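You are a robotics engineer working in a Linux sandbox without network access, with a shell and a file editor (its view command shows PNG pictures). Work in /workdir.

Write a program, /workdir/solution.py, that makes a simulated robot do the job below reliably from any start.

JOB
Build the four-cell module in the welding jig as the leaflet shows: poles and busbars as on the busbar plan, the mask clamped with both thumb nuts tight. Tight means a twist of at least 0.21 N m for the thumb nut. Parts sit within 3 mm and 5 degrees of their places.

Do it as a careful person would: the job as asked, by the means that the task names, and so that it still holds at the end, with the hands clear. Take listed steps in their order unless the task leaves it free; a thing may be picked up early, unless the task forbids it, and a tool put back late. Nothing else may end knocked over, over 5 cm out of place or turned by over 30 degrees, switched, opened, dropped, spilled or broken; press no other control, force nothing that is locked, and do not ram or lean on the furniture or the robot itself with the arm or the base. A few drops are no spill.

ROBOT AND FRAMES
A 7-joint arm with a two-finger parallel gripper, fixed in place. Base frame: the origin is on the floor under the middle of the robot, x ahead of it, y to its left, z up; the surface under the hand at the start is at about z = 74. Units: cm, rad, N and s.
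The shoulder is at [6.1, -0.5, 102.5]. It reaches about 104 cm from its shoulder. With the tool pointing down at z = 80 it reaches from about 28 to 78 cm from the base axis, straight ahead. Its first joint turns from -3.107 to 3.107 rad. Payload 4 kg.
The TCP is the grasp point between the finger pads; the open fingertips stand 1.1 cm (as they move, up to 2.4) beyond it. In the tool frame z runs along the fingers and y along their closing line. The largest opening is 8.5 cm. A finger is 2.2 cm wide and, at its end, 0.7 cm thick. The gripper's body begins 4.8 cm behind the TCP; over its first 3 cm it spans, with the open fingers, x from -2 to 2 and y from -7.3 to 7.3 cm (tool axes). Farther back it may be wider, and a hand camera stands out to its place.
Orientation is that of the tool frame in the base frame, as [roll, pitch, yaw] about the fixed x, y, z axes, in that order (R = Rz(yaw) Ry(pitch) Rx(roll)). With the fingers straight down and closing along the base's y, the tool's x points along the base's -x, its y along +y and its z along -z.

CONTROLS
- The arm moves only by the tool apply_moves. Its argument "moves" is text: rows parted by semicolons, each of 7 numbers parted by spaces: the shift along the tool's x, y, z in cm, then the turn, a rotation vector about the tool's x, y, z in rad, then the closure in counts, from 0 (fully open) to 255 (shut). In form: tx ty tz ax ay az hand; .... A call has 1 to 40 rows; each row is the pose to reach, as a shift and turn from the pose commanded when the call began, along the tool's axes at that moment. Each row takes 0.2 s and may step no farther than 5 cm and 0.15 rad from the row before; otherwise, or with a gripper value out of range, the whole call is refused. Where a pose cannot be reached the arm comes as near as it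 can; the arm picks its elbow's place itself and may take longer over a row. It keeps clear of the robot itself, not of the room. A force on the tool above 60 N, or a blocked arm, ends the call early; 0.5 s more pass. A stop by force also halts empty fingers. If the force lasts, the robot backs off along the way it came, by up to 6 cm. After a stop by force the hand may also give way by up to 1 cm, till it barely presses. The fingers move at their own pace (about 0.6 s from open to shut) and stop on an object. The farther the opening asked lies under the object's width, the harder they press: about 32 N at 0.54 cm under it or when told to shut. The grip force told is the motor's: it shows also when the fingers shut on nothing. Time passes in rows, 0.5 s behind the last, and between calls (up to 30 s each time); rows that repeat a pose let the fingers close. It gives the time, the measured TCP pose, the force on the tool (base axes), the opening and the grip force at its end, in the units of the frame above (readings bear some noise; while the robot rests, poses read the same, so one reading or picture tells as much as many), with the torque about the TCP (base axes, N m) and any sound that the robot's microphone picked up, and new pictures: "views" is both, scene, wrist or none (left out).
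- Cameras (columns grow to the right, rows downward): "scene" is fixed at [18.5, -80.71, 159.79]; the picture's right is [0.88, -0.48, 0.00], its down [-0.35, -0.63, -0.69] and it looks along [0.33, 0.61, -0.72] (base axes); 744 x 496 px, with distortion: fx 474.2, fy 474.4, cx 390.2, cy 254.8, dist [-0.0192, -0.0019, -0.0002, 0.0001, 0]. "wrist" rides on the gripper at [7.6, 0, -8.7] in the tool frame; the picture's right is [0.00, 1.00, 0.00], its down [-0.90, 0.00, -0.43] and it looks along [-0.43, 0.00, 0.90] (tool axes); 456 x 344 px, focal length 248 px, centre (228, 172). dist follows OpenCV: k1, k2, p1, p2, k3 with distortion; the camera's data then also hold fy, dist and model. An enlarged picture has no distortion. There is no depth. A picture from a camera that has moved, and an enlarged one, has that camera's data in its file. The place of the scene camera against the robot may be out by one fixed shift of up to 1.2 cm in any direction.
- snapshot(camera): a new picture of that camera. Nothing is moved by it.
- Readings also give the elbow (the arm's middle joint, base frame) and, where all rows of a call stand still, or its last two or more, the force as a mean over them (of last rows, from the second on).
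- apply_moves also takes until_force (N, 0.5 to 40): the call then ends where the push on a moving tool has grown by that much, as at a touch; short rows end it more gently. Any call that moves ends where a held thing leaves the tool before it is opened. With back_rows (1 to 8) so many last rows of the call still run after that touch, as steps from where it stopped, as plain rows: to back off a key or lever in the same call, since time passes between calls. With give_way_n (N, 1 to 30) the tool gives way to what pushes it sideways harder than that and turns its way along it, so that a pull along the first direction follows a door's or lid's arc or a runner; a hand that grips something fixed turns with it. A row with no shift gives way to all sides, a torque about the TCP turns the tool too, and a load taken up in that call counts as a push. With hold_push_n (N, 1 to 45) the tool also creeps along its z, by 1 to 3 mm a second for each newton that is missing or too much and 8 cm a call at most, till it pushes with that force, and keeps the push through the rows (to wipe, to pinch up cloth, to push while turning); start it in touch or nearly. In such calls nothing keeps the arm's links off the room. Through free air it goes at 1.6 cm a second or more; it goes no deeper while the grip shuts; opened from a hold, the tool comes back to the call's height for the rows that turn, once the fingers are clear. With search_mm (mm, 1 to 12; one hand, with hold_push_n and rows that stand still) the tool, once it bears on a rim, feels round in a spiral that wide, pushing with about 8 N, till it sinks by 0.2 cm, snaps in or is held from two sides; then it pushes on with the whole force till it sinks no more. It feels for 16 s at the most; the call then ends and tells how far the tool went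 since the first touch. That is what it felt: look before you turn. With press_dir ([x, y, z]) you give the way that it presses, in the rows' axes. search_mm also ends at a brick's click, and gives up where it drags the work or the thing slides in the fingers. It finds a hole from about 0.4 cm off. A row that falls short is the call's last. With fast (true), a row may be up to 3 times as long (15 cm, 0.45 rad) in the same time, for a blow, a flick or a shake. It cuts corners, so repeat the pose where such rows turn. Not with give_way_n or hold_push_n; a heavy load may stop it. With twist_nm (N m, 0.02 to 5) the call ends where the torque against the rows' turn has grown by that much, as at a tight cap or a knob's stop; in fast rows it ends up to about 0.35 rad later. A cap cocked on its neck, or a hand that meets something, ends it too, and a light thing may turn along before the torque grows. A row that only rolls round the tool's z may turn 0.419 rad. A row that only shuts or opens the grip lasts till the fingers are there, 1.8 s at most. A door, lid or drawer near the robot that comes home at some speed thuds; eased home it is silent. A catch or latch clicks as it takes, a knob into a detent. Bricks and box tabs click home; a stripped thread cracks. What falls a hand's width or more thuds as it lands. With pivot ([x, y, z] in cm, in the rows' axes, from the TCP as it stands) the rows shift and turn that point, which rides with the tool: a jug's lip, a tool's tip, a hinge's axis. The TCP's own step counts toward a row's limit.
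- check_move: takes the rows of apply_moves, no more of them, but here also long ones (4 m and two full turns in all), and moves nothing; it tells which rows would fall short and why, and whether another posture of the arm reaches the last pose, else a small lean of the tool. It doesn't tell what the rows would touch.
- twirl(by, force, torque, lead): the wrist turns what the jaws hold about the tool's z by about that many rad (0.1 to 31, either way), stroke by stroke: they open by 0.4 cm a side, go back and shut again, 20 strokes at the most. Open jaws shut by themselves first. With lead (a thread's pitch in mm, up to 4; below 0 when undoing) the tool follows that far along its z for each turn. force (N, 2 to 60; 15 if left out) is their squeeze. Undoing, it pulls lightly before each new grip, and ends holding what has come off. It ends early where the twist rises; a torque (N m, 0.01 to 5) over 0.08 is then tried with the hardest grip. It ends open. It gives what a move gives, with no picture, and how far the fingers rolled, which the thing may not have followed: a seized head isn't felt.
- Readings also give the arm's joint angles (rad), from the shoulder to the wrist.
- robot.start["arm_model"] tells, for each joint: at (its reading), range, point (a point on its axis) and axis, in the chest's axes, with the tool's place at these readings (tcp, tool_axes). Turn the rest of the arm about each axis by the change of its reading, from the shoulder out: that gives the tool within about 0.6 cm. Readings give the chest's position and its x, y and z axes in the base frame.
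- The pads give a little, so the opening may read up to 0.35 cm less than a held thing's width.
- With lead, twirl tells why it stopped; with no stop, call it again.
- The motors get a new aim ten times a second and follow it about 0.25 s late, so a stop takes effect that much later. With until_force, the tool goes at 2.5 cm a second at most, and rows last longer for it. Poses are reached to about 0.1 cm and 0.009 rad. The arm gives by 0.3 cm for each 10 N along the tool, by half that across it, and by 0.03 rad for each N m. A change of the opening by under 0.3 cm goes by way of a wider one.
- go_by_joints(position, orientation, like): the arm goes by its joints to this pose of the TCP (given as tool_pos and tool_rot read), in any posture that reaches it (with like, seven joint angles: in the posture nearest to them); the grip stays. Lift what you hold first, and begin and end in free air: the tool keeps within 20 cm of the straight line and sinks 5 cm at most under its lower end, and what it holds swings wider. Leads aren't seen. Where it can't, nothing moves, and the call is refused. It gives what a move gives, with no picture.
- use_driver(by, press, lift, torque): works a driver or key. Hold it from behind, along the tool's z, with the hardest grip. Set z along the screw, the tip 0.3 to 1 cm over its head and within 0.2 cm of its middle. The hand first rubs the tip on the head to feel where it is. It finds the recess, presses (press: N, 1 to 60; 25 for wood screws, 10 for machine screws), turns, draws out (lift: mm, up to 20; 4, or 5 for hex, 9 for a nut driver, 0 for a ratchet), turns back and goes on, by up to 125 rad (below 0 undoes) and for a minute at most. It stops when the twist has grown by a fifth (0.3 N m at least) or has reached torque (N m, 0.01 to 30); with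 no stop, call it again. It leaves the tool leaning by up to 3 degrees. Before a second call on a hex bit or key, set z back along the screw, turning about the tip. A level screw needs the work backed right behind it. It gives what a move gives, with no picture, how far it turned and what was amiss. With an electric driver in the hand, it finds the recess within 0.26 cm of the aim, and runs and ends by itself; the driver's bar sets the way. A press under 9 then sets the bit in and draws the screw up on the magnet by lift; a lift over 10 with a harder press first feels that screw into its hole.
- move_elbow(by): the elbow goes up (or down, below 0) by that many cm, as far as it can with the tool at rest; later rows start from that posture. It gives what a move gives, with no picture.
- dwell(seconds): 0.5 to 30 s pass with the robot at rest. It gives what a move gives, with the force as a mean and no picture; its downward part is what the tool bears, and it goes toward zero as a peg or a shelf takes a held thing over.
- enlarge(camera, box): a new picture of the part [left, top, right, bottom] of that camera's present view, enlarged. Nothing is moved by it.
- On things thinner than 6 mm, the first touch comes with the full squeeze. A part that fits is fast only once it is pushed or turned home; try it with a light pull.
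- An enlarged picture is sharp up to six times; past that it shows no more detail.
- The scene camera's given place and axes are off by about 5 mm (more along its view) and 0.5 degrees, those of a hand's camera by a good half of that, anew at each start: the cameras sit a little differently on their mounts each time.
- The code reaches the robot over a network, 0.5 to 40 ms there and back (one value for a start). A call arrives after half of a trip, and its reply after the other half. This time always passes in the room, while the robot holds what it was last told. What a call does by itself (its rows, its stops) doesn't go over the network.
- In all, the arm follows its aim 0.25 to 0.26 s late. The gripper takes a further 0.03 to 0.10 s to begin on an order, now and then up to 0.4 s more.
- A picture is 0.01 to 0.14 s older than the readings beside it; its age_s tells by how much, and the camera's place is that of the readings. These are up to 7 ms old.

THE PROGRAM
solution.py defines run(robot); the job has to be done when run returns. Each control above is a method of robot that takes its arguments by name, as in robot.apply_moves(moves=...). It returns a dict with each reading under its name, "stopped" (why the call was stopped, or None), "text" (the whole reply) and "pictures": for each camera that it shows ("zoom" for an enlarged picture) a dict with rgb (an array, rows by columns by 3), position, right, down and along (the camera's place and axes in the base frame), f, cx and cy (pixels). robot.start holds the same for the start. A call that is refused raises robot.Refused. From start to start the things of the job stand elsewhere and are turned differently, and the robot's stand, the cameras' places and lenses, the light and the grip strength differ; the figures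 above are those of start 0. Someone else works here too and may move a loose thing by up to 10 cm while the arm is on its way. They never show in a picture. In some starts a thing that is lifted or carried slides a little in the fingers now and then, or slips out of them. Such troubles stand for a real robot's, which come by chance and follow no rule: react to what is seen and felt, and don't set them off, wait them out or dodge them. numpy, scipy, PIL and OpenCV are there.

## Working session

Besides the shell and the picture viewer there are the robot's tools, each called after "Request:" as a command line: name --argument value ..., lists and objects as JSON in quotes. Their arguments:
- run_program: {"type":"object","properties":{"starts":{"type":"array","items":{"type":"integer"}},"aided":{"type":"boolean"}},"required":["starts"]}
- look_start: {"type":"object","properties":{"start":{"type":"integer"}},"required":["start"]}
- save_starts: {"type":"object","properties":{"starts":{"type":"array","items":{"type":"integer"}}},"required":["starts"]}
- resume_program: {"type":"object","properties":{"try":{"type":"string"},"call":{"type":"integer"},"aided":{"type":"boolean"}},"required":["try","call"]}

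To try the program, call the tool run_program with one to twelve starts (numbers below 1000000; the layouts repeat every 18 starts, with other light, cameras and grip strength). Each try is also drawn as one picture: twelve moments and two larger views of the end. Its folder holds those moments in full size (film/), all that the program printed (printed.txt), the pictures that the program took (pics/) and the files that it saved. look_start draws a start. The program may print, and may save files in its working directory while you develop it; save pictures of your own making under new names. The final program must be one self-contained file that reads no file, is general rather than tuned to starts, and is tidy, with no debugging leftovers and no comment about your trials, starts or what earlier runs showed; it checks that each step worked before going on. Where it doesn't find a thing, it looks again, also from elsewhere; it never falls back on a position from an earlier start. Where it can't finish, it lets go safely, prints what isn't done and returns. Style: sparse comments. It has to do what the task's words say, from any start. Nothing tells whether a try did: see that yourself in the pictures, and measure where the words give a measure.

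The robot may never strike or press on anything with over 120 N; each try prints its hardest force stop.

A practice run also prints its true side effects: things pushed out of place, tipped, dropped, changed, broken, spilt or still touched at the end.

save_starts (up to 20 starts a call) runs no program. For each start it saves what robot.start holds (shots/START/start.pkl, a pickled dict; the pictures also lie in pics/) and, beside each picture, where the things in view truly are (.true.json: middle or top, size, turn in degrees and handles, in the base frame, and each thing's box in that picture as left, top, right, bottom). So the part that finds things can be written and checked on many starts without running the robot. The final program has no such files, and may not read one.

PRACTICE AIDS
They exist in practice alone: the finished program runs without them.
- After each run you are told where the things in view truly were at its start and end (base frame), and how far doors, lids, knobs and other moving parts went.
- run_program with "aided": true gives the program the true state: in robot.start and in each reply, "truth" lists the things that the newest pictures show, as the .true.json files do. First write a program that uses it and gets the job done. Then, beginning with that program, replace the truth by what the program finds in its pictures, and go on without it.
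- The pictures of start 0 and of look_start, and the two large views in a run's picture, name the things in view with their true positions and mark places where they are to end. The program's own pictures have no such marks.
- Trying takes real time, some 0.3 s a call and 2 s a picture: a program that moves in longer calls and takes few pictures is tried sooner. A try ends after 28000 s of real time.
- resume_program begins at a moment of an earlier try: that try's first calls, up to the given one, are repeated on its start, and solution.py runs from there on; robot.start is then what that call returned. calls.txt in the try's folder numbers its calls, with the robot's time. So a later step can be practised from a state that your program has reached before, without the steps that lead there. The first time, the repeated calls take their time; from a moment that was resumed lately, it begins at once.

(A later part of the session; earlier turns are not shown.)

```bash
cd /workdir/dev; cat g_move.py h_plan.py
```

```text
# ---------------------------------------------------------------- moving about and looking

CRUISE, BERTH = 19.0, 3.5


class Mover:
    """Takes the hand across the table, clear of what stands there, and keeps the bench up to date."""

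    def __init__(self, robot):
        self.robot, self.arm, self.bench = robot, Arm(robot), Bench()
        self.held = self.leads = None
        self.setbacks = 0

    def room(self, poses, opening, held=None, but=None, cap=3.0):
        """The gap that the hand and what it holds leave at each of the poses."""
        scene = self.bench.scene(but)
        gaps = clearance(hand_shape(opening, True), poses, scene, cap)
        return gaps if held is None else np.minimum(gaps, clearance(held.shape, poses @ held.T, scene, cap))

    def way_up(self, T, opening, held=None, but=None):
        """A path from T to the height at which the hand crosses the table, or None."""
        low = lowest(hand_shape(opening, True), T)
        if held is not None:
            low = min(low, lowest(held.shape, T @ held.T))
        rise = self.bench.ground + CRUISE - low
        if rise <= 0:
            return [T]
        inward = -self.arm.outward(T[:3, 3])
        ways = [[rise * EZ]] + [[min(first, rise) * EZ, rise * EZ + back * inward]
                                for back in (4, 8, 13, 18) for first in (12, 7, 3, 0.5)]
        ways.insert(5, [rise * T[:3, 2] / min(T[2, 2], -0.5)])
        ways += [[rise * EZ + back * inward] for back in (6, 12, -6)]
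        best, best_gap = None, -0.15
        for way in ways:
            path = [T] + [shifted(T, shift) for shift in way]
            if all(self.arm.reaches(P) for P in path[1:]):
                poses = dense(path)
                gaps = self.room(poses, opening, held, but)
                wanted = np.minimum(gaps[0] + 0.08 * np.arange(len(poses)), 1.2)
                if np.all(gaps >= wanted - 0.05):
                    return path
                if gaps.min() - min(gaps[0], 0.3) > best_gap:
                    best, best_gap = path, gaps.min() - min(gaps[0], 0.3)
        return best

    def check_hold(self):
        held = self.held
        if held is not None and (self.arm.width < 0.6 * held.reading - 0.05 or "left" in (self.arm.reply["stopped"] or "")):
            self.held = None
            raise Trouble("the %s slipped out of the fingers" % held.shape.name, apply(self.arm.aim @ held.T, held.shape.middle))

    def go(self, path, speed=3.5, **options):
        """Follows a path; anything but the touch that was asked for is trouble."""
        done = self.arm.follow(path, speed, **options)
        self.check_hold()
        if not done and not options:
            reason = self.arm.reply["stopped"]
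            if reason:
                self.arm.follow([T for T in self.arm.trail[::-1] if gap(T, self.arm.aim)[0] < 8], 1.0)
            raise Trouble("the arm was stopped: %s" % (reason or "out of reach"))
        return done

    def untwist(self):
        """Lifts the hand well clear, as far as the joints allow, and restores the arm's usual posture."""
        arm, ground = self.arm, self.bench.ground
        up = self.way_up(arm.aim, arm.width, self.held) or [arm.aim]
        arm.follow(up + [shifted(up[-1], 6 * EZ)] * arm.reaches(shifted(up[-1], 6 * EZ)))
        out = unit(arm.outward(arm.aim[:3, 3]) * [1, 0.5, 0] + 0.5 * EX)
        arm.untwist(arm.shoulder * [1, 1, 0] + 42 * out + (ground + 42) * EZ)
        self.check_hold()

    def crossing(self, up, down, bows, wanted):
        """The route from one path to the end of another, by the first bow that leaves the wanted gap, and its gap."""
        arm, routes = self.arm, []
        spin = arm.present_spin()
        spin += wrap(arm.spin(up[-1]) - spin)
        for bow in bows:
            path = arm.arc(up[-1], down[-1], spin, arm.spin(down[-1]), bow)
            least = self.room(np.array(path), arm.width, self.held, cap=wanted).min()
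            routes.append((up[1:] + path + down[-2::-1], least - 2 * (not all(map(arm.reaches, path[:-1])))))
            if routes[-1][1] >= wanted:
                break
        return max(routes, key=lambda route: round(route[1], 1))

    def until_clear(self, path):
        """The beginning of a path, up to where the hand and what it holds are well clear of everything."""
        poses = dense(path)
        clear = self.room(poses, self.arm.width, self.held, cap=BERTH + 1) > BERTH + 0.3
        return list(poses[:np.argmax(clear) + 1]) if clear.any() else path

    def travel(self, T, low=False):
        """Crosses the table to T; low, by a direct way if there is one, so that what is held has less far to fall."""
        arm = self.arm
        if arm.twisted():
            self.untwist()
        up, down = (self.way_up(P, arm.width, self.held) for P in (arm.aim, T))
        if down is None:
            raise Trouble("there is no free way to the place")
        up, least, wanted = up or [arm.aim, backed(arm.aim, 10)], 0, BERTH
        if low:
            ends = self.until_clear(up), self.until_clear(down)
            wanted = np.clip(self.room(ends[1][-1][None], arm.width, self.held, cap=9)[0] - 0.3, 2.2, BERTH)
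            path, least = self.crossing(*ends, ((0, 0), (0, 3), (0, 6), (0, 10)), wanted)
        if least < wanted:
            path, least = self.crossing(up, down, ((0, 0), (0, 4), (-6, 2), (-6, 8), (6, 4), (-14, 6), (-14, 14)), 1.8)
        if least < -1.7:
            raise Trouble("there is no free way across the table")
        self.go(path, 3.5 if self.held is None or self.held.firm else 1.5)

    def picture(self, target=None, radius=None):
        """The wrist camera's whole view, or the part of it round a point."""
        if target is None:
            return View(self.robot.snapshot(camera="wrist")["pictures"]["wrist"], self.arm.width)
        whole = self.robot.start["pictures"]["wrist"]
        size = np.array(whole["rgb"].shape[1::-1])
        local = apply(inv(self.arm.measured() @ CAMERA_MOUNT @ View.fix), target)
        half = np.clip(radius / local[2] * whole["f"] / size[1], 1 / 12, 0.5) * size
        centre = np.clip(local[:2] / local[2] * whole["f"] + size / 2, half, size - half)
        box = np.round(np.r_[centre - half, centre + half]).astype(int).tolist()
        return View(self.robot.enlarge(camera="wrist", box=box)["pictures"]["zoom"], self.arm.width)

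    def viewpoint(self, target, distance, spin, slant=(0, 0)):
        """A tool pose from which the camera looks at the target; slant leans the tool outward and to the left."""
        out = self.arm.outward(target)
        for farther, more in itertools.product((0, 5, 10), (0, 0.2, -0.2, 0.4, 0.6)):
            z = unit(-EZ + (slant[0] + more) * out + slant[1] * np.cross(EZ, out))
            T = self.arm.with_spin(target - 18 * z, z, spin)
            T = shifted(T, target - apply(T @ CAMERA_MOUNT, (distance + farther) * unit([0, -0.12, 1])))
            if self.arm.allows(T, 0.5) and self.room(T[None], MAX_OPENING)[0] > 2.5 and self.way_up(T, MAX_OPENING):
                return T
        return None

    def look_round(self, target, distance, stations, shots):
        """Pictures from several sides; a station is (spin, slant) and a shot is (point, radius)."""
        if abs(stations[0][0] - self.arm.present_spin()) > abs(stations[-1][0] - self.arm.present_spin()):
            stations = stations[::-1]
        views = []
        for spin, slant in stations:
            T = self.viewpoint(target, distance, spin, slant)
            if T is not None:
                self.travel(T)
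                self.arm.rest()
                views += [self.picture(*shot) for shot in shots]
        return views

    def survey(self, radius=46, turn=0.0):
        """Pictures of the whole table, in two sweeps that look opposite ways."""
        arm = self.arm
        sweeps = [[(angle, PI / 2 + turn) for angle in (1.0, 0.6, 0.15, -0.3, -0.75)],
                  [(angle, -PI / 2 + turn) for angle in (-1.15, -0.7, -0.25, 0.2, 0.65)]]
        views = []
        for angle, spin in sum(sweeps[::-1] if arm.present_spin() < 0 else sweeps, []):
            centre = np.r_[arm.shoulder[:2], self.bench.ground + 39]
            poses = np.array([arm.with_spin(centre + radius * heading(share * angle), -EZ, spin) for share in (1, 0.85, 0.7)])
            self.travel(poses[np.argmax(np.minimum(self.room(poses, MAX_OPENING), 1))])
            views.append(self.picture())
        return views

    def calibrate(self, overview):
        """Fixes the jig's place and the camera's seat on the hand from close views of the jig."""
        bench = self.bench
        middle = apply(bench.jig.T, [-0.5, 0, 4])
        stations = [(-2.2, (0.3, 0)), (-1.3, (0, 0.4)), (-0.4, (-0.15, -0.3)), (0.4, (0.45, 0)), (1.3, (0, -0.4)),
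                    (2.2, (0, 0.25))]
        views = self.look_round(middle, 29, stations, [(middle, 12)])
        bench.align([bench.jig, bench.tray, bench.rack], views + overview, (1.2, 0.7, 0.4, 0.2, 0.12, 0.1),
                    LEVEL + [0, 0, 0.3, 0, 0, 0], 0.54)
        if min(bench.tray.score, bench.rack.score) < 0.3:
            raise Trouble("the tray or the rack is not clearly in sight")
        bench.table.T[2, 3] = bench.jig.T[2, 3] - 1.2
        bench.tray.T[2, 3] = bench.rack.T[2, 3] = bench.ground + 0.8

    def look_again(self, place, distance=30, reach=28):
        """Looks at a part of the table from all round, forgets what has gone and finds what is missing."""
        bench = self.bench
        self.arm.set_opening(MAX_OPENING)
        middle = np.r_[place[:2], bench.ground + 4]
        stations = [(-2.2, (0.3, 0)), (-0.8, (0, 0.25)), (0.8, (0, -0.25)), (2.2, (0.1, 0))]
        views = self.look_round(middle, distance, stations, [(), (middle, 10)])
        if not views:
            return
        whole, close = views[::2], views[1::2]
        bench.review_signs(whole)
        for body in [body for body in bench.loose if np.linalg.norm((body.middle - middle)[:2]) < 16]:
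            bench.review(close if body.shape in SMALL else whole, [body])
        for tumbled in (False, True):
            bench.find_parts([shape for shape in STOCK if shape not in SMALL], whole, middle, 14, tumbled, 4)
            bench.find_parts(SMALL, close, middle, 14, tumbled, 4)
            if reach > 14:
                bench.find_parts(STOCK, whole, middle, reach, tumbled, 4)

    def search_table(self):
        """Looks for missing parts all over the table, from high up."""
        bench = self.bench
        self.arm.set_opening(MAX_OPENING)
        views = self.survey(52, 0.5)
        bench.review_signs(views)
        bench.review(views, [body for body in bench.loose if body.shape not in SMALL])
        for tumbled in (False, True):
            bench.find_parts(STOCK, views, tumbled=tumbled, beyond=4)

    def hunt(self, shape):
        """Looks for a lost part where it was last seen, where it is kept, from high up, and patch by patch."""
        bench = self.bench
        if not self.leads:
            seen = [doubt.middle for doubt in bench.doubts if doubt.shape is shape]
            patches = [patch for step in (20, 17) for patch in bench.places(step, beyond=-4)]
            self.leads = iter(seen[:-3:-1] + [bench.holder(shape).middle, None] + patches)
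        for place in self.leads:
            if place is None:
                self.search_table()
            else:
                self.look_again(place, 26, 14)
            if any(body.shape is shape for body in bench.loose):
                return

    def take_stock(self):
        bench = self.bench
        self.arm.set_opening(MAX_OPENING)
        views = self.survey(turn=0.2 * self.setbacks)
        bench.find_fixtures(views)
        bench.find_parts([CELL, PLATE], views)
        self.calibrate(views)
        bench.find_parts([COVER, MASK, NUT], views)
        for holder, place, shapes in ((bench.rack, [6, -5, 5], [SEPARATOR]), (bench.tray, [-6.5, 0, 0.7], BUSBARS)):
            middle = apply(holder.T, place)
            close = self.look_round(middle, 27, [(-1.4, (0, 0)), (0.1, (0.25, 0)), (1.5, (0, 0))], [(middle, 13)])
            bench.find_parts(shapes, close, middle, 13)
        bench.find_parts([CELL, PLATE, COVER, MASK], views, tumbled=True)
        for holder in (bench.rack, bench.tray):
            if holder in map(bench.holder, bench.lacking(STOCK)):
                self.look_again(holder.middle)
        if bench.lacking(STOCK):
            self.search_table()


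# ---------------------------------------------------------------- choosing a grip

Grip = collections.namedtuple("Grip", "T width rough", defaults=[False])
Pick = collections.namedtuple("Pick", "grip opening run merit squeeze", defaults=[MAX_OPENING])

# The grip in which a part is fitted: the fingertips' height on it, the closing direction and the width.
FITTING = {CELL: (7.6, EY, 5.4), PLATE: (7.6, EY, 6.2), SEPARATOR: (7.6, EX, 0.3), COVER: (-0.15, EY, 5.4),
           MASK: (0.8, EY, 5.4), NUT: (0.3, EY, 2.72), LINK: (0.12, EY, 1.8), RED_BAR: (0.12, EY, 1.8),
           BLACK_BAR: (0.12, EY, 1.8)}
NUT_HEAD = 1.14 * EZ
MAX_LEAN, EASY_LEAN = 1.1, 1.0
# How far a part that is set down keeps from other things: by choice, and at a pinch.
MARGINS = (2.0, 0.9)


def make_grip(tip, approach, closing, width):
    return Grip(pose(tip - tip_reach(width) * approach, axes(approach, closing)), width)


@functools.cache
def fitting_grips(shape):
    height, closing, width = FITTING[shape]
    turns = np.arange(0, 2 * PI - 0.01, PI / 12 if shape is NUT else PI)
    shifts = (0, 1.5, -1.5, 3, -3) if shape in (COVER, MASK) else (0,)
    slants = (0, 0.2, -0.2, 0.4, -0.4) if shape in (PLATE, COVER, MASK) else (0,)
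    heights = (height, 0) if shape is COVER else (height,)
    grips = [make_grip(np.array([x, 0, z + 1.1 * abs(slant)]) + 1.5 * slant * EX * (shape is PLATE),
                       np.sin(slant) * EX - np.cos(slant) * EZ, rot(turn * EZ) @ closing, width)
             for turn, x, z, slant in itertools.product(turns, shifts, heights, slants)]
    if shape is SEPARATOR:
        # One that has fallen over is taken by its long edges, with the hand aslant.
        for face, side, slant, beyond in itertools.product((EX, -EX), (EY, -EY), (0.75, 0.95), (0.2, 0.8)):
            tip = 8.8 * EZ + (beyond - 1.1 * np.sin(slant)) * face
            grips.append(make_grip(tip, np.cos(slant) * face - np.sin(slant) * EZ, side, 6.2))
    return grips


@functools.cache
def turning_grips(shape):
    """Grips from all sides, for a part that has to be set down anew before it can be fitted."""
    size = shape.high - shape.low
    if shape is NUT:
        holds = [(heading(angle), size[0], NUT_HEAD) for angle in np.arange(0, PI, PI / 12)]
        holds.append((EZ, size[2], 0.84 * EZ))
    elif shape in BUSBARS:
        holds = [(EX, size[0], 0.1 * EZ), (EY, size[1], 0.45 * EZ), (EZ, size[2], 0.55 * EZ)]
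        holds += [(EY, size[1], np.array([x, 0, 0.1])) for x in (0.6, -0.6)]
< truncated lines 286-303 >
...         grips.append(make_grip(tip, np.sin(slant) * EY - np.cos(slant) * EZ, side * EX, 0.89))
    return [grip for grip in grips if between_pads(shape, inv(grip.T), grip.width, 0.25)[0]
            and not (edge_on(shape, grip.width) and lowest(shape, inv(grip.T)) < -2)]


@functools.cache
def skew_grips(shape):
    """Grips on two opposite edges of a part that lies flat and is too far off for the hand to stand square."""
    if shape is SEPARATOR:
        return []
    centre, half = shape.blocks[0, :3], shape.blocks[0, 3:6]
    along, through = (EX, EZ) if shape in (COVER, MASK) else (EZ, EX)
    grips = []
    for skew, slant, shift, face in itertools.product((0.12, -0.12, 0.2, -0.2, 0.27, -0.27, 0.34, -0.34),
                                                      np.arange(-3, 4) * 0.2, np.arange(-2, 3) * 0.25, (1, -1)):
        closing, inward = (rot(skew * along) @ axis for axis in (EY, face * through))
        edge = np.sign(closing) * half * (1 - along)
        upper = -edge * np.sign(face * through @ edge) @ inward
        for bite, side in itertools.product((0.9, 0.5), (1, -1)):
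            width = 2 * edge @ closing - max(-2 * upper - bite, 0) * np.tan(abs(skew))
            tip = centre + shift * half * along + (upper + bite - 1.1 * abs(np.sin(slant))) * inward
            grips.append(make_grip(tip, np.cos(slant) * inward + np.sin(slant) * along, side * closing, width))
    return grips


@functools.cache
def rough_grips(shape):
    """Grips at any angle round a small part, which turns as the fingers shut on it."""
    grips = []
    for (_, closing, approach), beyond in itertools.product(Rotation.random(2500, 0).as_matrix(), (0.9, 0.5, 0.2)):
        width = 2.9 if shape is NUT else np.ptp(shape.corners @ closing)
        grips.append(make_grip(shape.middle + beyond * approach, approach, closing, width)._replace(rough=True))
    return grips


def rests(shape):
    """The ways in which a part may be left on the table, the most useful first."""
    if shape is SEPARATOR:
        # Left aslant on one edge, a separator sinks onto its face as the fingers withdraw.
        return [ON_FACE, ON_FACE.T] + [rot(slant * EY) @ rot(k * PI / 2 * EX) for k in (1, -1, 0, 2) for slant in (0.7, -0.7)]
    if shape in (CELL, PLATE):
        return [UPRIGHT, ON_FACE, ON_FACE.T, ON_EDGE, ON_EDGE.T]
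    if shape in BUSBARS:
        # Left aslant on one end, a busbar settles flat.
        return [rot(slant * EY) for slant in (0, 0.6, -0.6, 1.0, -1.0)] + [ON_EDGE, ON_EDGE.T]
    return [UPRIGHT, INVERTED] if shape is MASK else [UPRIGHT, ON_EDGE, ON_EDGE.T]


def can_leave(shape, grip, rest, most=MAX_LEAN):
    """Whether a part in this grip can be left on the table that way up, with the hand leaning by no more than most."""
    P, fall = pose(rotation=rest), 0.9 if shape in BUSBARS else 0.3
    return lean(P @ grip.T) < most and lowest(hand_shape(grip.width, True), P @ grip.T) > lowest(shape, P) - fall


@functools.cache
def righting_grips(shape, upness):
    """The grips in which a part can be left more nearly upright than it is."""
    better = [rest for rest in rests(shape) if rest[2, 2] > upness + 0.05]
    return [grip for grip in turning_grips(shape) if any(can_leave(shape, grip, rest, EASY_LEAN) for rest in better)]


# A mask that lies upside down is lifted by one end till it hangs, and then swings between the pads by so much.
END_GRIPS = [make_grip(np.array([x, 0, 1.82]), EZ, side, 5.4) for x in (9, -9) for side in (EY, -EY)]
HANG, SWING = 24.0, 2.3


def swung(grip, angle):
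    """What an end grip becomes when the mask's far end swings away from the hand."""
    pivot = apply(grip.T, (tip_reach(grip.width) - 0.4) * EZ)
    return Grip(turned(grip.T, angle * unit(np.cross(pivot[0] * EX, grip.T[:3, 2])), pivot), grip.width)


class Planner(Mover):
    """Decides how a part is gripped and where it is carried to."""

    def __init__(self, robot):
        super().__init__(robot)
        self.failed, self.goals = [], []

    def rated(self, body, grip):
        """The pick with this grip on the body where it is, or None."""
        T = body.T @ grip.T
        if lean(T) > MAX_LEAN or not self.arm.allows(T, 0.3) or self.room(T[None], grip.width, but=body)[0] < -0.08:
            return None
        if body.shape is not NUT and clearance(hand_shape(grip.width + 0.15, True), T, [body])[0] < 0:
            return None
        depth = tip_reach(grip.width) - lowest(body.shape, inv(grip.T))
        run = min(depth, 4.5) + 1.2
        poses = np.array([backed(T, d) for d in np.arange(0.25, run + 0.5, 0.75)])
        options = []
        for spare in (2.2, 1.5, 1.0, 0.6):
            opening = min(grip.width + spare, MAX_OPENING)
            options.append((min(self.room(poses, opening, but=body).min(), (opening - grip.width) / 2), opening))
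        play, opening = max(options, key=lambda option: round(option[0], 1))
        if play < 0.05 or not self.arm.reaches(poses[-1]):
            return None
        off_centre = np.linalg.norm(apply(inv(grip.T), body.shape.middle)[:2])
        bite, skew = min(depth, 2.5), np.arccos(min(np.abs(grip.T[:3, 1]).max(), 1))
        if body.shape is NUT:
            # The round head is lost as soon as its widest line slides off the pads.
            reserve = tip_reach(grip.width) - apply(inv(grip.T), NUT_HEAD)[2] + 0.54 * np.abs(grip.T[2, 1:3]).sum()
            bite, skew = 3 * min(reserve, 1.3) - 1.5, 0
        failures = sum(np.dot(gap(T, other), (1, 5)) < 3 for other in self.failed)
        return Pick(grip, opening, run, 2 * min(play, 0.7) + 0.5 * bite - 0.12 * off_centre - 3 * skew
                    - 0.1 * abs(self.arm.spin(T)) - lean(T) ** 2 - 0.6 * failures)

    def picks(self, body, grips):
        """The picks that these grips allow; setbacks shuffle their merits, so that another one gets tried."""
        luck = np.random.default_rng(self.setbacks).normal(size=len(grips)) * 0.12 * min(self.setbacks, 2.5)
        picks = [(self.rated(body, grip), bonus) for grip, bonus in zip(grips, luck)]
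        return [pick._replace(merit=pick.merit + bonus) for pick, bonus in picks if pick is not None]

    def feasible(self, body, pick):
        T = body.T @ pick.grip.T
        return (self.way_up(backed(T, pick.run), pick.opening) is not None
                and self.way_up(T, pick.grip.width, Body(body.shape, inv(pick.grip.T)), body) is not None)

    def leads_on(self, body, P):
        """Whether the body, if it were left at P, could be gripped to be fitted or to be turned a better way up."""
        P = self.settled(body.shape, P)
        if P[2, 2] > 0.9 or body.shape is SEPARATOR:
            grips = (grip for grip in fitting_grips(body.shape) if lean(P @ grip.T) < MAX_LEAN
                     and (not self.goals or any(self.seat_merit(seat, grip, body) is not None for seat in self.goals)))
        elif body.shape is MASK:
            grips = END_GRIPS
        else:
            grips = [grip for grip in righting_grips(body.shape, round(P[2, 2], 1)) if lean(P @ grip.T) < EASY_LEAN]
        T, body.T = body.T, P
        picks = (self.rated(body, grip) for grip in grips)
        result = any(pick is not None and self.feasible(body, pick)
                     and (grips is not END_GRIPS or self.place_to_lay(body, pick, MARGINS[1]) is not None) for pick in picks)
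        body.T = T
        return result

    def free_spots(self, body, margin):
        """Bare places on the table within easy reach, the roomiest first; the smaller the margin, the more."""
        bench = self.bench
        places = bench.places(1 + margin)
        places = places[bench.inset(places) > 2 + 3 * margin]
        reach = np.linalg.norm(places - self.arm.shoulder[:2], axis=1)
        points = np.column_stack([places, np.full(len(places), bench.ground + 0.4)])
        others = [other for other in bench.scene(body) if other is not bench.table]
        free = clearance(DOT, placed(DOT, points, UPRIGHT), others, 10)
        score = free - 0.25 * np.maximum(np.abs(reach - 51) - 7, 0) - 0.08 * np.linalg.norm(points - body.middle, axis=1)
        score -= 0.4 * np.maximum(places[:, 1] - bench.border[:, 1].max() + 22, 0)
        score[(free < 2 + margin) | (reach > 68) | (reach < 28)] = -np.inf
        spots = []
        while len(spots) < 32 / margin ** 2 and np.isfinite(score.max()):
            spots.append(points[np.argmax(score)] - 0.4 * EZ)
            score[np.linalg.norm(points - spots[-1], axis=1) < 4 * margin] = -np.inf
        return np.reshape(spots, (-1, 3))

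    def resting_poses(self, body, rest, margin):
        """The poses in which the body could lie on the table that way up, the best placed first."""
        shape, bench, spots = body.shape, self.bench, self.free_spots(body, margin)
        yaws = Rotation.from_rotvec(np.arange(0, 2 * PI, PI / 8)[:, None] * EZ).as_matrix()
        poses = placed(shape, np.repeat(spots, len(yaws), 0), np.tile(yaws @ rest, (len(spots), 1, 1)))
        poses[:, 2, 3] = bench.ground - lowest(shape, pose(rotation=rest))
        corners = shape.corners @ poses[:, :2, :3].transpose(0, 2, 1) + poses[:, None, :2, 3]
        inset = bench.inset(corners.reshape(-1, 2)).reshape(-1, 8).min(1)
        others = [other for other in bench.scene(body) if other is not bench.table]
        return poses[(inset > 1.5 * margin) & (clearance(shape, poses, others) > margin)]

    def resting_place(self, body, grip, poses, margin, dead_ends):
        """The best of these poses in which the part can be left from this grip, or None.

        Poses that lead nowhere are noted in the set dead_ends; with None for it, any pose will do.
        """
        bench, arm, held = self.bench, self.arm, Body(body.shape, inv(grip.T))
        if not len(poses):
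            return None
        others = [other for other in bench.scene(body) if other is not bench.table]
        hand = hand_shape(min(grip.width + 1.5, MAX_OPENING), True)
        for distance in (0, 1.5, 3, 5):
            poses = poses[clearance(hand, poses @ backed(grip.T, distance), others, 2) > 0.75 * margin]
        options = [(2 * rank / len(poses) + 0.2 * abs(arm.spin(T)) + arm.outward(P[:3, 3]) @ (P[:3, 2] - T[:3, 2]), rank)
                   for rank, (P, T) in enumerate(zip(poses, poses @ grip.T)) if arm.allows(T, margin)]
        for P in (poses[rank] for _, rank in sorted(options)[:60]):
            if P.tobytes() not in (dead_ends or ()) and self.way_up(shifted(P @ grip.T, 0.4 * EZ), grip.width, held, body):
                if dead_ends is None or self.leads_on(body, P):
                    return P
                dead_ends.add(P.tobytes())
        return None

    def place_to_lay(self, body, pick, margin):
        """Where the mask, hanging by one end from this grip, can be laid over to lie the right way up; or None."""
        if not self.feasible(body, pick) or not self.arm.reaches(shifted(body.T @ pick.grip.T, HANG * EZ)):
            return None
        grip = swung(pick.grip, SWING)
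        poses = self.resting_poses(body, UPRIGHT, margin)
        tools = [pose(apply(P, -0.5 * grip.T[0, 3] * EX), (P @ grip.T)[:3, :3]) for P in poses]
        fine = [all(self.arm.allows(shifted(T, height * EZ), 1) for height in (HANG - 5, HANG + CRUISE)) for T in tools]
        return self.resting_place(body, grip, poses[np.array(fine, bool)], margin, set())

    def settled(self, shape, P):
        """The pose that a part takes when it is let go at P, just above the table."""
        if shape in BUSBARS and P[2, 2] > 0.4:
            P = levelled(P)
        if shape is SEPARATOR:
            foot = min(apply(P, shape.corners), key=lambda corner: corner[2])
            P = turned(P, aligning(P[:3, 0] * np.copysign(1, P[2, 0]), EZ), foot)
        return shifted(P, (self.bench.ground - lowest(shape, P)) * EZ)

    def shift(self, body, picks, rest, dead_ends):
        """The best of the picks in which the body can be left that way up, and the place for it; or None."""
        ranked = sorted((lean(pose(rotation=rest) @ pick.grip.T) ** 2 - pick.merit, i) for i, pick in enumerate(picks)
                        if can_leave(body.shape, pick.grip, rest))
        options = [(cost - 0.25 * margin, i, margin) for margin in MARGINS for cost, i in ranked[:int(30 * margin)]]
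        poses = functools.cache(functools.partial(self.resting_poses, body, rest))
        for _, i, margin in sorted(options):
            if self.feasible(body, picks[i]):
                place = self.resting_place(body, picks[i].grip, poses(margin), margin, dead_ends)
                if place is not None:
                    return picks[i], place
        return None

    def seat_merit(self, seat, grip, body):
        """How well a seat suits a grip: the camera sees most from the side of the jig's middle. None if not at all."""
        T = seat @ grip.T
        if not self.arm.allows(T) or lean(T) > MAX_LEAN or self.room(T[None], grip.width, but=body)[0] < -0.2:
            return None
        toward = (self.bench.jig.T[:3, 3] - T[:3, 3]) @ T[:3, 0]
        return np.clip(0.1 * toward, -0.6, 0.6) - 2 * max(abs(self.arm.spin(T)) - 2.0, 0) - 5 * lean(T)

    def plan(self, body, seats):
        """How to take the body: the pick, and the seat or else the resting place that it is carried to."""
        self.goals = seats
        options = [(pick, seat, self.seat_merit(seat, pick.grip, body))
                   for pick in self.picks(body, fitting_grips(body.shape)) for seat in seats]
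        options = [(pick.merit + merit_, pick, seat) for pick, seat, merit_ in options if merit_ is not None]
        for _, pick, seat in sorted(options, key=lambda option: -option[0])[:40]:
            if self.feasible(body, pick):
                return pick, seat, True
        if body.shape is MASK and body.T[2, 2] < -0.99 and lowest(MASK, body.T) < self.bench.ground + 0.4:
            for margin, pick in itertools.product(MARGINS, self.picks(body, END_GRIPS)):
                place = self.place_to_lay(body, pick, margin)
                if place is not None:
                    return pick._replace(squeeze=0.25), place, False
        # Failing a direct way, it is left any better way up, or moved to a bare place just as it lies.
        better = [rest for rest in rests(body.shape) if rest[2, 2] > body.T[2, 2] + 0.3]
        for grips in (turning_grips, rough_grips if body.shape in SMALL else skew_grips):
            picks = self.picks(body, grips(body.shape))
            for ways, choosy in ((rests(body.shape), True), (better, False), ([body.T[:3, :3]], True)):
                for rest in ways:
                    found = self.shift(body, picks, rest, set() if choosy else None)
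                    if found:
                        return *found, False
        raise Trouble("the %s cannot be gripped where it is" % body.shape.name, body.middle)

    def grippable(self, body, seats):
        try:
            return bool(self.plan(body, seats))
        except Trouble:
            return False
```

```bash
cd /workdir/dev; cat i_handle.py
```

```text
# ---------------------------------------------------------------- picking up and setting down

SQUARE_HOLD = np.array([0.3, 0.03, 0.1, 0.004, 0.1, 0.004])
SKEW_HOLD = np.array([0.4, 0.2, 0.4, 0.15, 0.15, 0.02])
LIFT = 2.6


class Held(Body):
    """A part in the fingers, with the pose in which it was gripped, the opening then and the place it came from."""

    def __init__(self, shape, grip, arm):
        super().__init__(shape, inv(grip.T), True)
        self.gripped = self.anchor = self.T
        self.width, self.reading, self.source = grip.width, arm.width, arm.measured() @ self.T
        self.square = np.abs(self.T[1, :3]).max() > 0.998 or shape is NUT
        self.firm = self.square and np.linalg.norm(self.middle) < 6

    def likelihood(self, body, view):
        """A fit's score, less what speaks against it: parts slide downward, and seldom swing."""
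        pads = (tip_reach(self.width) - 0.5) * EZ
        slide = apply(body.T @ inv(self.gripped), pads) - pads
        astray = np.linalg.norm(np.cross(slide, view.tool[2, :3])) + max(slide @ view.tool[2, :3], 0)
        short = overhang(view.tool @ body.T, view) if self.shape is PLATE and self.gripped[2, 2] < -0.9 else 0
        return (body.score - max(0.13, 0.8 / self.shape.radius) * astray - 0.3 * gap(body.T, self.gripped)[1]
                - 0.2 * (not between_pads(self.shape, body.T, self.width)[0]) - 0.25 * short)


class Handler(Planner):
    """Picks parts up and sets them down."""

    def approach(self, T):
        """Goes straight to a pose nearby if that way is free."""
        poses = dense([self.arm.aim, T])
        gaps = self.room(poses, self.arm.width, self.held)
        turn = abs(self.arm.spin(T) - self.arm.present_spin())
        if gap(poses[0], T)[0] < 20 and turn < 0.8 and gaps.min() > min(gaps[0], gaps[-1], 1) - 0.1:
            self.go([T], 2.5)
        else:
            self.travel(T)

    def expect(self, body, views):
        if not self.bench.confirm(body, views):
            raise Trouble("the %s is no longer where it was" % body.shape.name, body.middle)

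    def look_from_afar(self, body, pick):
        """Makes sure from a safe height that the body and the tall things round it are still in their places."""
        arm = self.arm
        T = backed(body.T @ pick.grip.T, pick.run)
        far = [P for P in (backed(T, d) for d in (11, 8, 5, 2)) if arm.reaches(P) and self.way_up(P, MAX_OPENING)
               and self.room(P[None], MAX_OPENING)[0] > 1]
        if not far:
            far = [self.viewpoint(body.middle, 26, np.clip(arm.spin(T), -2.3, 2.3)), self.way_up(T, pick.opening)[-1]]
        shot, spin = (body.middle, body.shape.radius + 1.5), arm.spin(T)
        views = []
        if edge_on(body.shape, pick.grip.width):
            views = self.look_round(body.middle, 25, [(spin - np.copysign(1.3, spin), (0, 0))], [shot])
        self.travel(next(P for P in far if P is not None))
        arm.rest()
        tall = [other for other in self.bench.loose if other is not body and other.shape in (CELL, PLATE)
                and np.linalg.norm(other.middle - body.middle) < 22 and not self.setbacks]
        views.append(self.picture(*shot))
        self.expect(body, views)
        whole = [self.picture()] if tall else []
        for other in tall:
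            if self.bench.exposure(other, whole) > 0.7:
                self.expect(other, whole)
        return views

    def close_on(self, body, pick, views):
        """Looks once more from close by, puts the fingers round the body and shuts them."""
        arm = self.arm
        arm.set_opening(pick.opening)
        self.approach(backed(body.T @ pick.grip.T, pick.run))
        arm.rest()
        close = [self.picture(body.middle, body.shape.radius + 0.5)]
        if not edge_on(body.shape, pick.grip.width):
            self.expect(body, close)
        self.bench.confirm(body, close + views)
        T = body.T @ pick.grip.T
        if gap(arm.aim, T)[1] > 0.2:
            raise Trouble("the %s lies otherwise than it seemed" % body.shape.name)
        self.go([backed(T, pick.run - 0.3), T], 0.5, until_force=8)
        if gap(arm.aim, T)[0] > 0.45:
            self.go([backed(arm.aim, pick.run)], 1.0)
            raise Trouble("the fingers met something beside the %s" % body.shape.name, body.middle)
        floor = min(supports(body.middle, self.bench.fixtures))
        flat = body.shape in (SEPARATOR, COVER) + BUSBARS and apply(body.T, body.shape.blocks[0, :3])[2] < floor + 0.4
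        if flat and pick.grip.width > 4:
            # So thin an edge is only caught with the fingertips right on what the part lies on.
            arm.set_opening(min(pick.opening, pick.grip.width + 0.9))
            self.go([shifted(arm.aim, -0.8 * EZ)], 0.12, until_force=3)
        arm.set_opening(pick.grip.width - pick.squeeze)
        if arm.width > pick.grip.width + 0.3:
            arm.rest(1.0)
        width = arm.width
        if not (0.1 if pick.grip.rough else pick.grip.width - 0.45) <= width <= pick.grip.width + 0.45:
            arm.set_opening(pick.opening)
            self.go([backed(arm.aim, pick.run)], 1.0)
            raise Trouble("the grip on the %s is %.1f cm wide" % (body.shape.name, width), body.middle)

    def take(self, body, seats):
        """Grips the body and lifts it. Returns where it is to go and whether that is its seat."""
        arm = self.arm
        pick = self.plan(body, seats)[0]
        try:
            views = self.look_from_afar(body, pick)
            pick, goal, final = self.plan(body, seats)
            self.close_on(body, pick, views)
        except Trouble:
            self.failed.append(body.T @ pick.grip.T)
            raise
        self.bench.loose.remove(body)
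        self.held = Held(body.shape, pick.grip, arm)
        if not self.go([shifted(arm.aim, LIFT * EZ)], 0.5, until_force=20):
            self.bench.loose.append(self.let_go())
            raise Trouble("the %s does not come free" % body.shape.name, body.middle)
        return goal, final

    def measure_hold(self, anew=False):
        """Finds the part's pose between the fingers; anew, it also allows for its having slid."""
        held, arm = self.held, self.arm
        arm.rest()
        self.check_hold()
        radius = min(held.shape.radius, 9) + (1.5 if anew else 0.6)
        view = self.picture(apply(arm.aim @ held.T, held.shape.middle), radius)
        slack, scene = SQUARE_HOLD if held.square else SKEW_HOLD, self.bench.scene()
        before, worth = held.T, functools.partial(held.likelihood, view=view)
        fit([held], [view], scene, (0.5, 0.25, 0.1), slack, [held.anchor])
        poses = slid_poses(held.shape, held.gripped, view, held.square) if anew or worth(held) < 0.62 else []
        others = [Body(held.shape, T, True) for T in poses + [held.gripped]]
        for other in others:
            fit([other], [view], scene, (0.4, 0.2, 0.1), slack * [1, 1, 3, 1, 1, 1])
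        best = max(others, key=worth)
        if worth(best) > worth(held) + 0.05:
            held.T, held.anchor, held.score = best.T, best.T, best.score
        if held.score < 0.4:
            held.T = before
            arm.rest()
            self.check_hold()
            raise Trouble("the %s is not seen in the fingers" % held.shape.name, arm.aim[:3, 3])
        return view

    def let_go(self, run=4.0):
        """Opens the fingers and backs away from the part, which is returned as it then stands."""
        arm, held = self.arm, self.held
        body = Body(held.shape, arm.measured() @ held.T)
        poses = np.array([backed(arm.aim, d) for d in (0.3, 1, 2, 3)])
        openings = [min(held.width + spare, MAX_OPENING) for spare in (1.6, 1.1, 0.7)]
        self.held = None
        arm.set_opening(max(openings, key=lambda opening: round(min(self.room(poses, opening).min(), 0.2), 2)))
        if run:
            self.go([backed(arm.aim, run)], 0.8)
        return body

    def set_down(self, place, low=True):
        """Lowers the held part till it, or else a fingertip, touches the table."""
        held, ground = self.held, self.bench.ground
        if lean(place @ inv(held.T)) > 2:
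            return self.lay_over(place)
        self.travel(shifted(place, 4 * EZ) @ inv(held.T), low)
        try:
            self.measure_hold(True)
        except Trouble:
            if self.held is None:
                raise
        T = place @ inv(held.T)
        if not self.arm.reaches(T) or lean(T) > MAX_LEAN + 0.2:
            T = self.arm.aim
        T = shifted(T, (ground - min(lowest(held.shape, T @ held.T), lowest(hand_shape(held.width, True), T))) * EZ)
        if self.go([shifted(T, 2 * EZ), shifted(T, 0.6 * EZ)], 0.5, until_force=8):
            self.go([shifted(T, -0.6 * EZ)], 0.12, until_force=3)
        body = self.let_go(5)
        body.T = self.settled(body.shape, body.T)
        self.bench.loose.append(body)

    def lay_over(self, place):
        """Lets the loosely held mask hang, stands it on its far end and lays it over to the other side."""
        held, arm, ground = self.held, self.arm, self.bench.ground
        grip = Grip(inv(held.T), held.width)
        end = np.array([np.copysign(MASK.high[0], -grip.T[0, 3]), 0, 1.6])
        self.go([shifted(arm.aim, (HANG - LIFT) * EZ)], 0.8)
        held.T = inv(swung(grip, 1.0).T)
        T = place @ swung(grip, SWING).T
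        T = shifted(T, np.r_[apply(place, end)[:2], ground] - apply(T @ held.T, end))
        self.travel(shifted(T, 4 * EZ))
        self.go([shifted(T, -3 * EZ)], 0.25, until_force=4)
        spoke = apply(arm.aim, (tip_reach(held.width) - 0.8) * EZ) - [*apply(place, end)[:2], ground]
        length, away = np.linalg.norm(spoke), -np.sign(end[0]) * place[:3, 0]
        slopes = np.linspace(np.arcsin(spoke[2] / length), 0.18, 12)[1:]
        self.go([shifted(arm.aim, length * (np.cos(slope) * away + np.sin(slope) * EZ) - spoke) for slope in slopes], 0.5)
        self.go([shifted(arm.aim, -3 * EZ)], 0.15, until_force=5)
        self.let_go(5)
        self.bench.loose.append(Body(MASK, place))

    def put_aside(self):
        """Leaves the held part on a bare place of the table."""
        held = self.held
        body, grip = Body(held.shape, self.arm.aim @ held.T), Grip(inv(held.T), held.width)
        for rest, margin in itertools.product(rests(held.shape), MARGINS):
            if can_leave(held.shape, grip, rest):
                place = self.resting_place(body, grip, self.resting_poses(body, rest, margin), margin, set())
                if place is not None:
                    return self.set_down(place, low=False)
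        spots = self.free_spots(body, MARGINS[1])
        if not len(spots):
            raise Trouble("there is no place to put the %s down" % held.shape.name)
        T = self.arm.with_spin(spots[0], -EZ, 0)
        self.set_down(shifted(T @ held.T, (T[2, 3] - min(lowest(held.shape, T @ held.T), T[2, 3] - 2.5)) * EZ), low=False)
```

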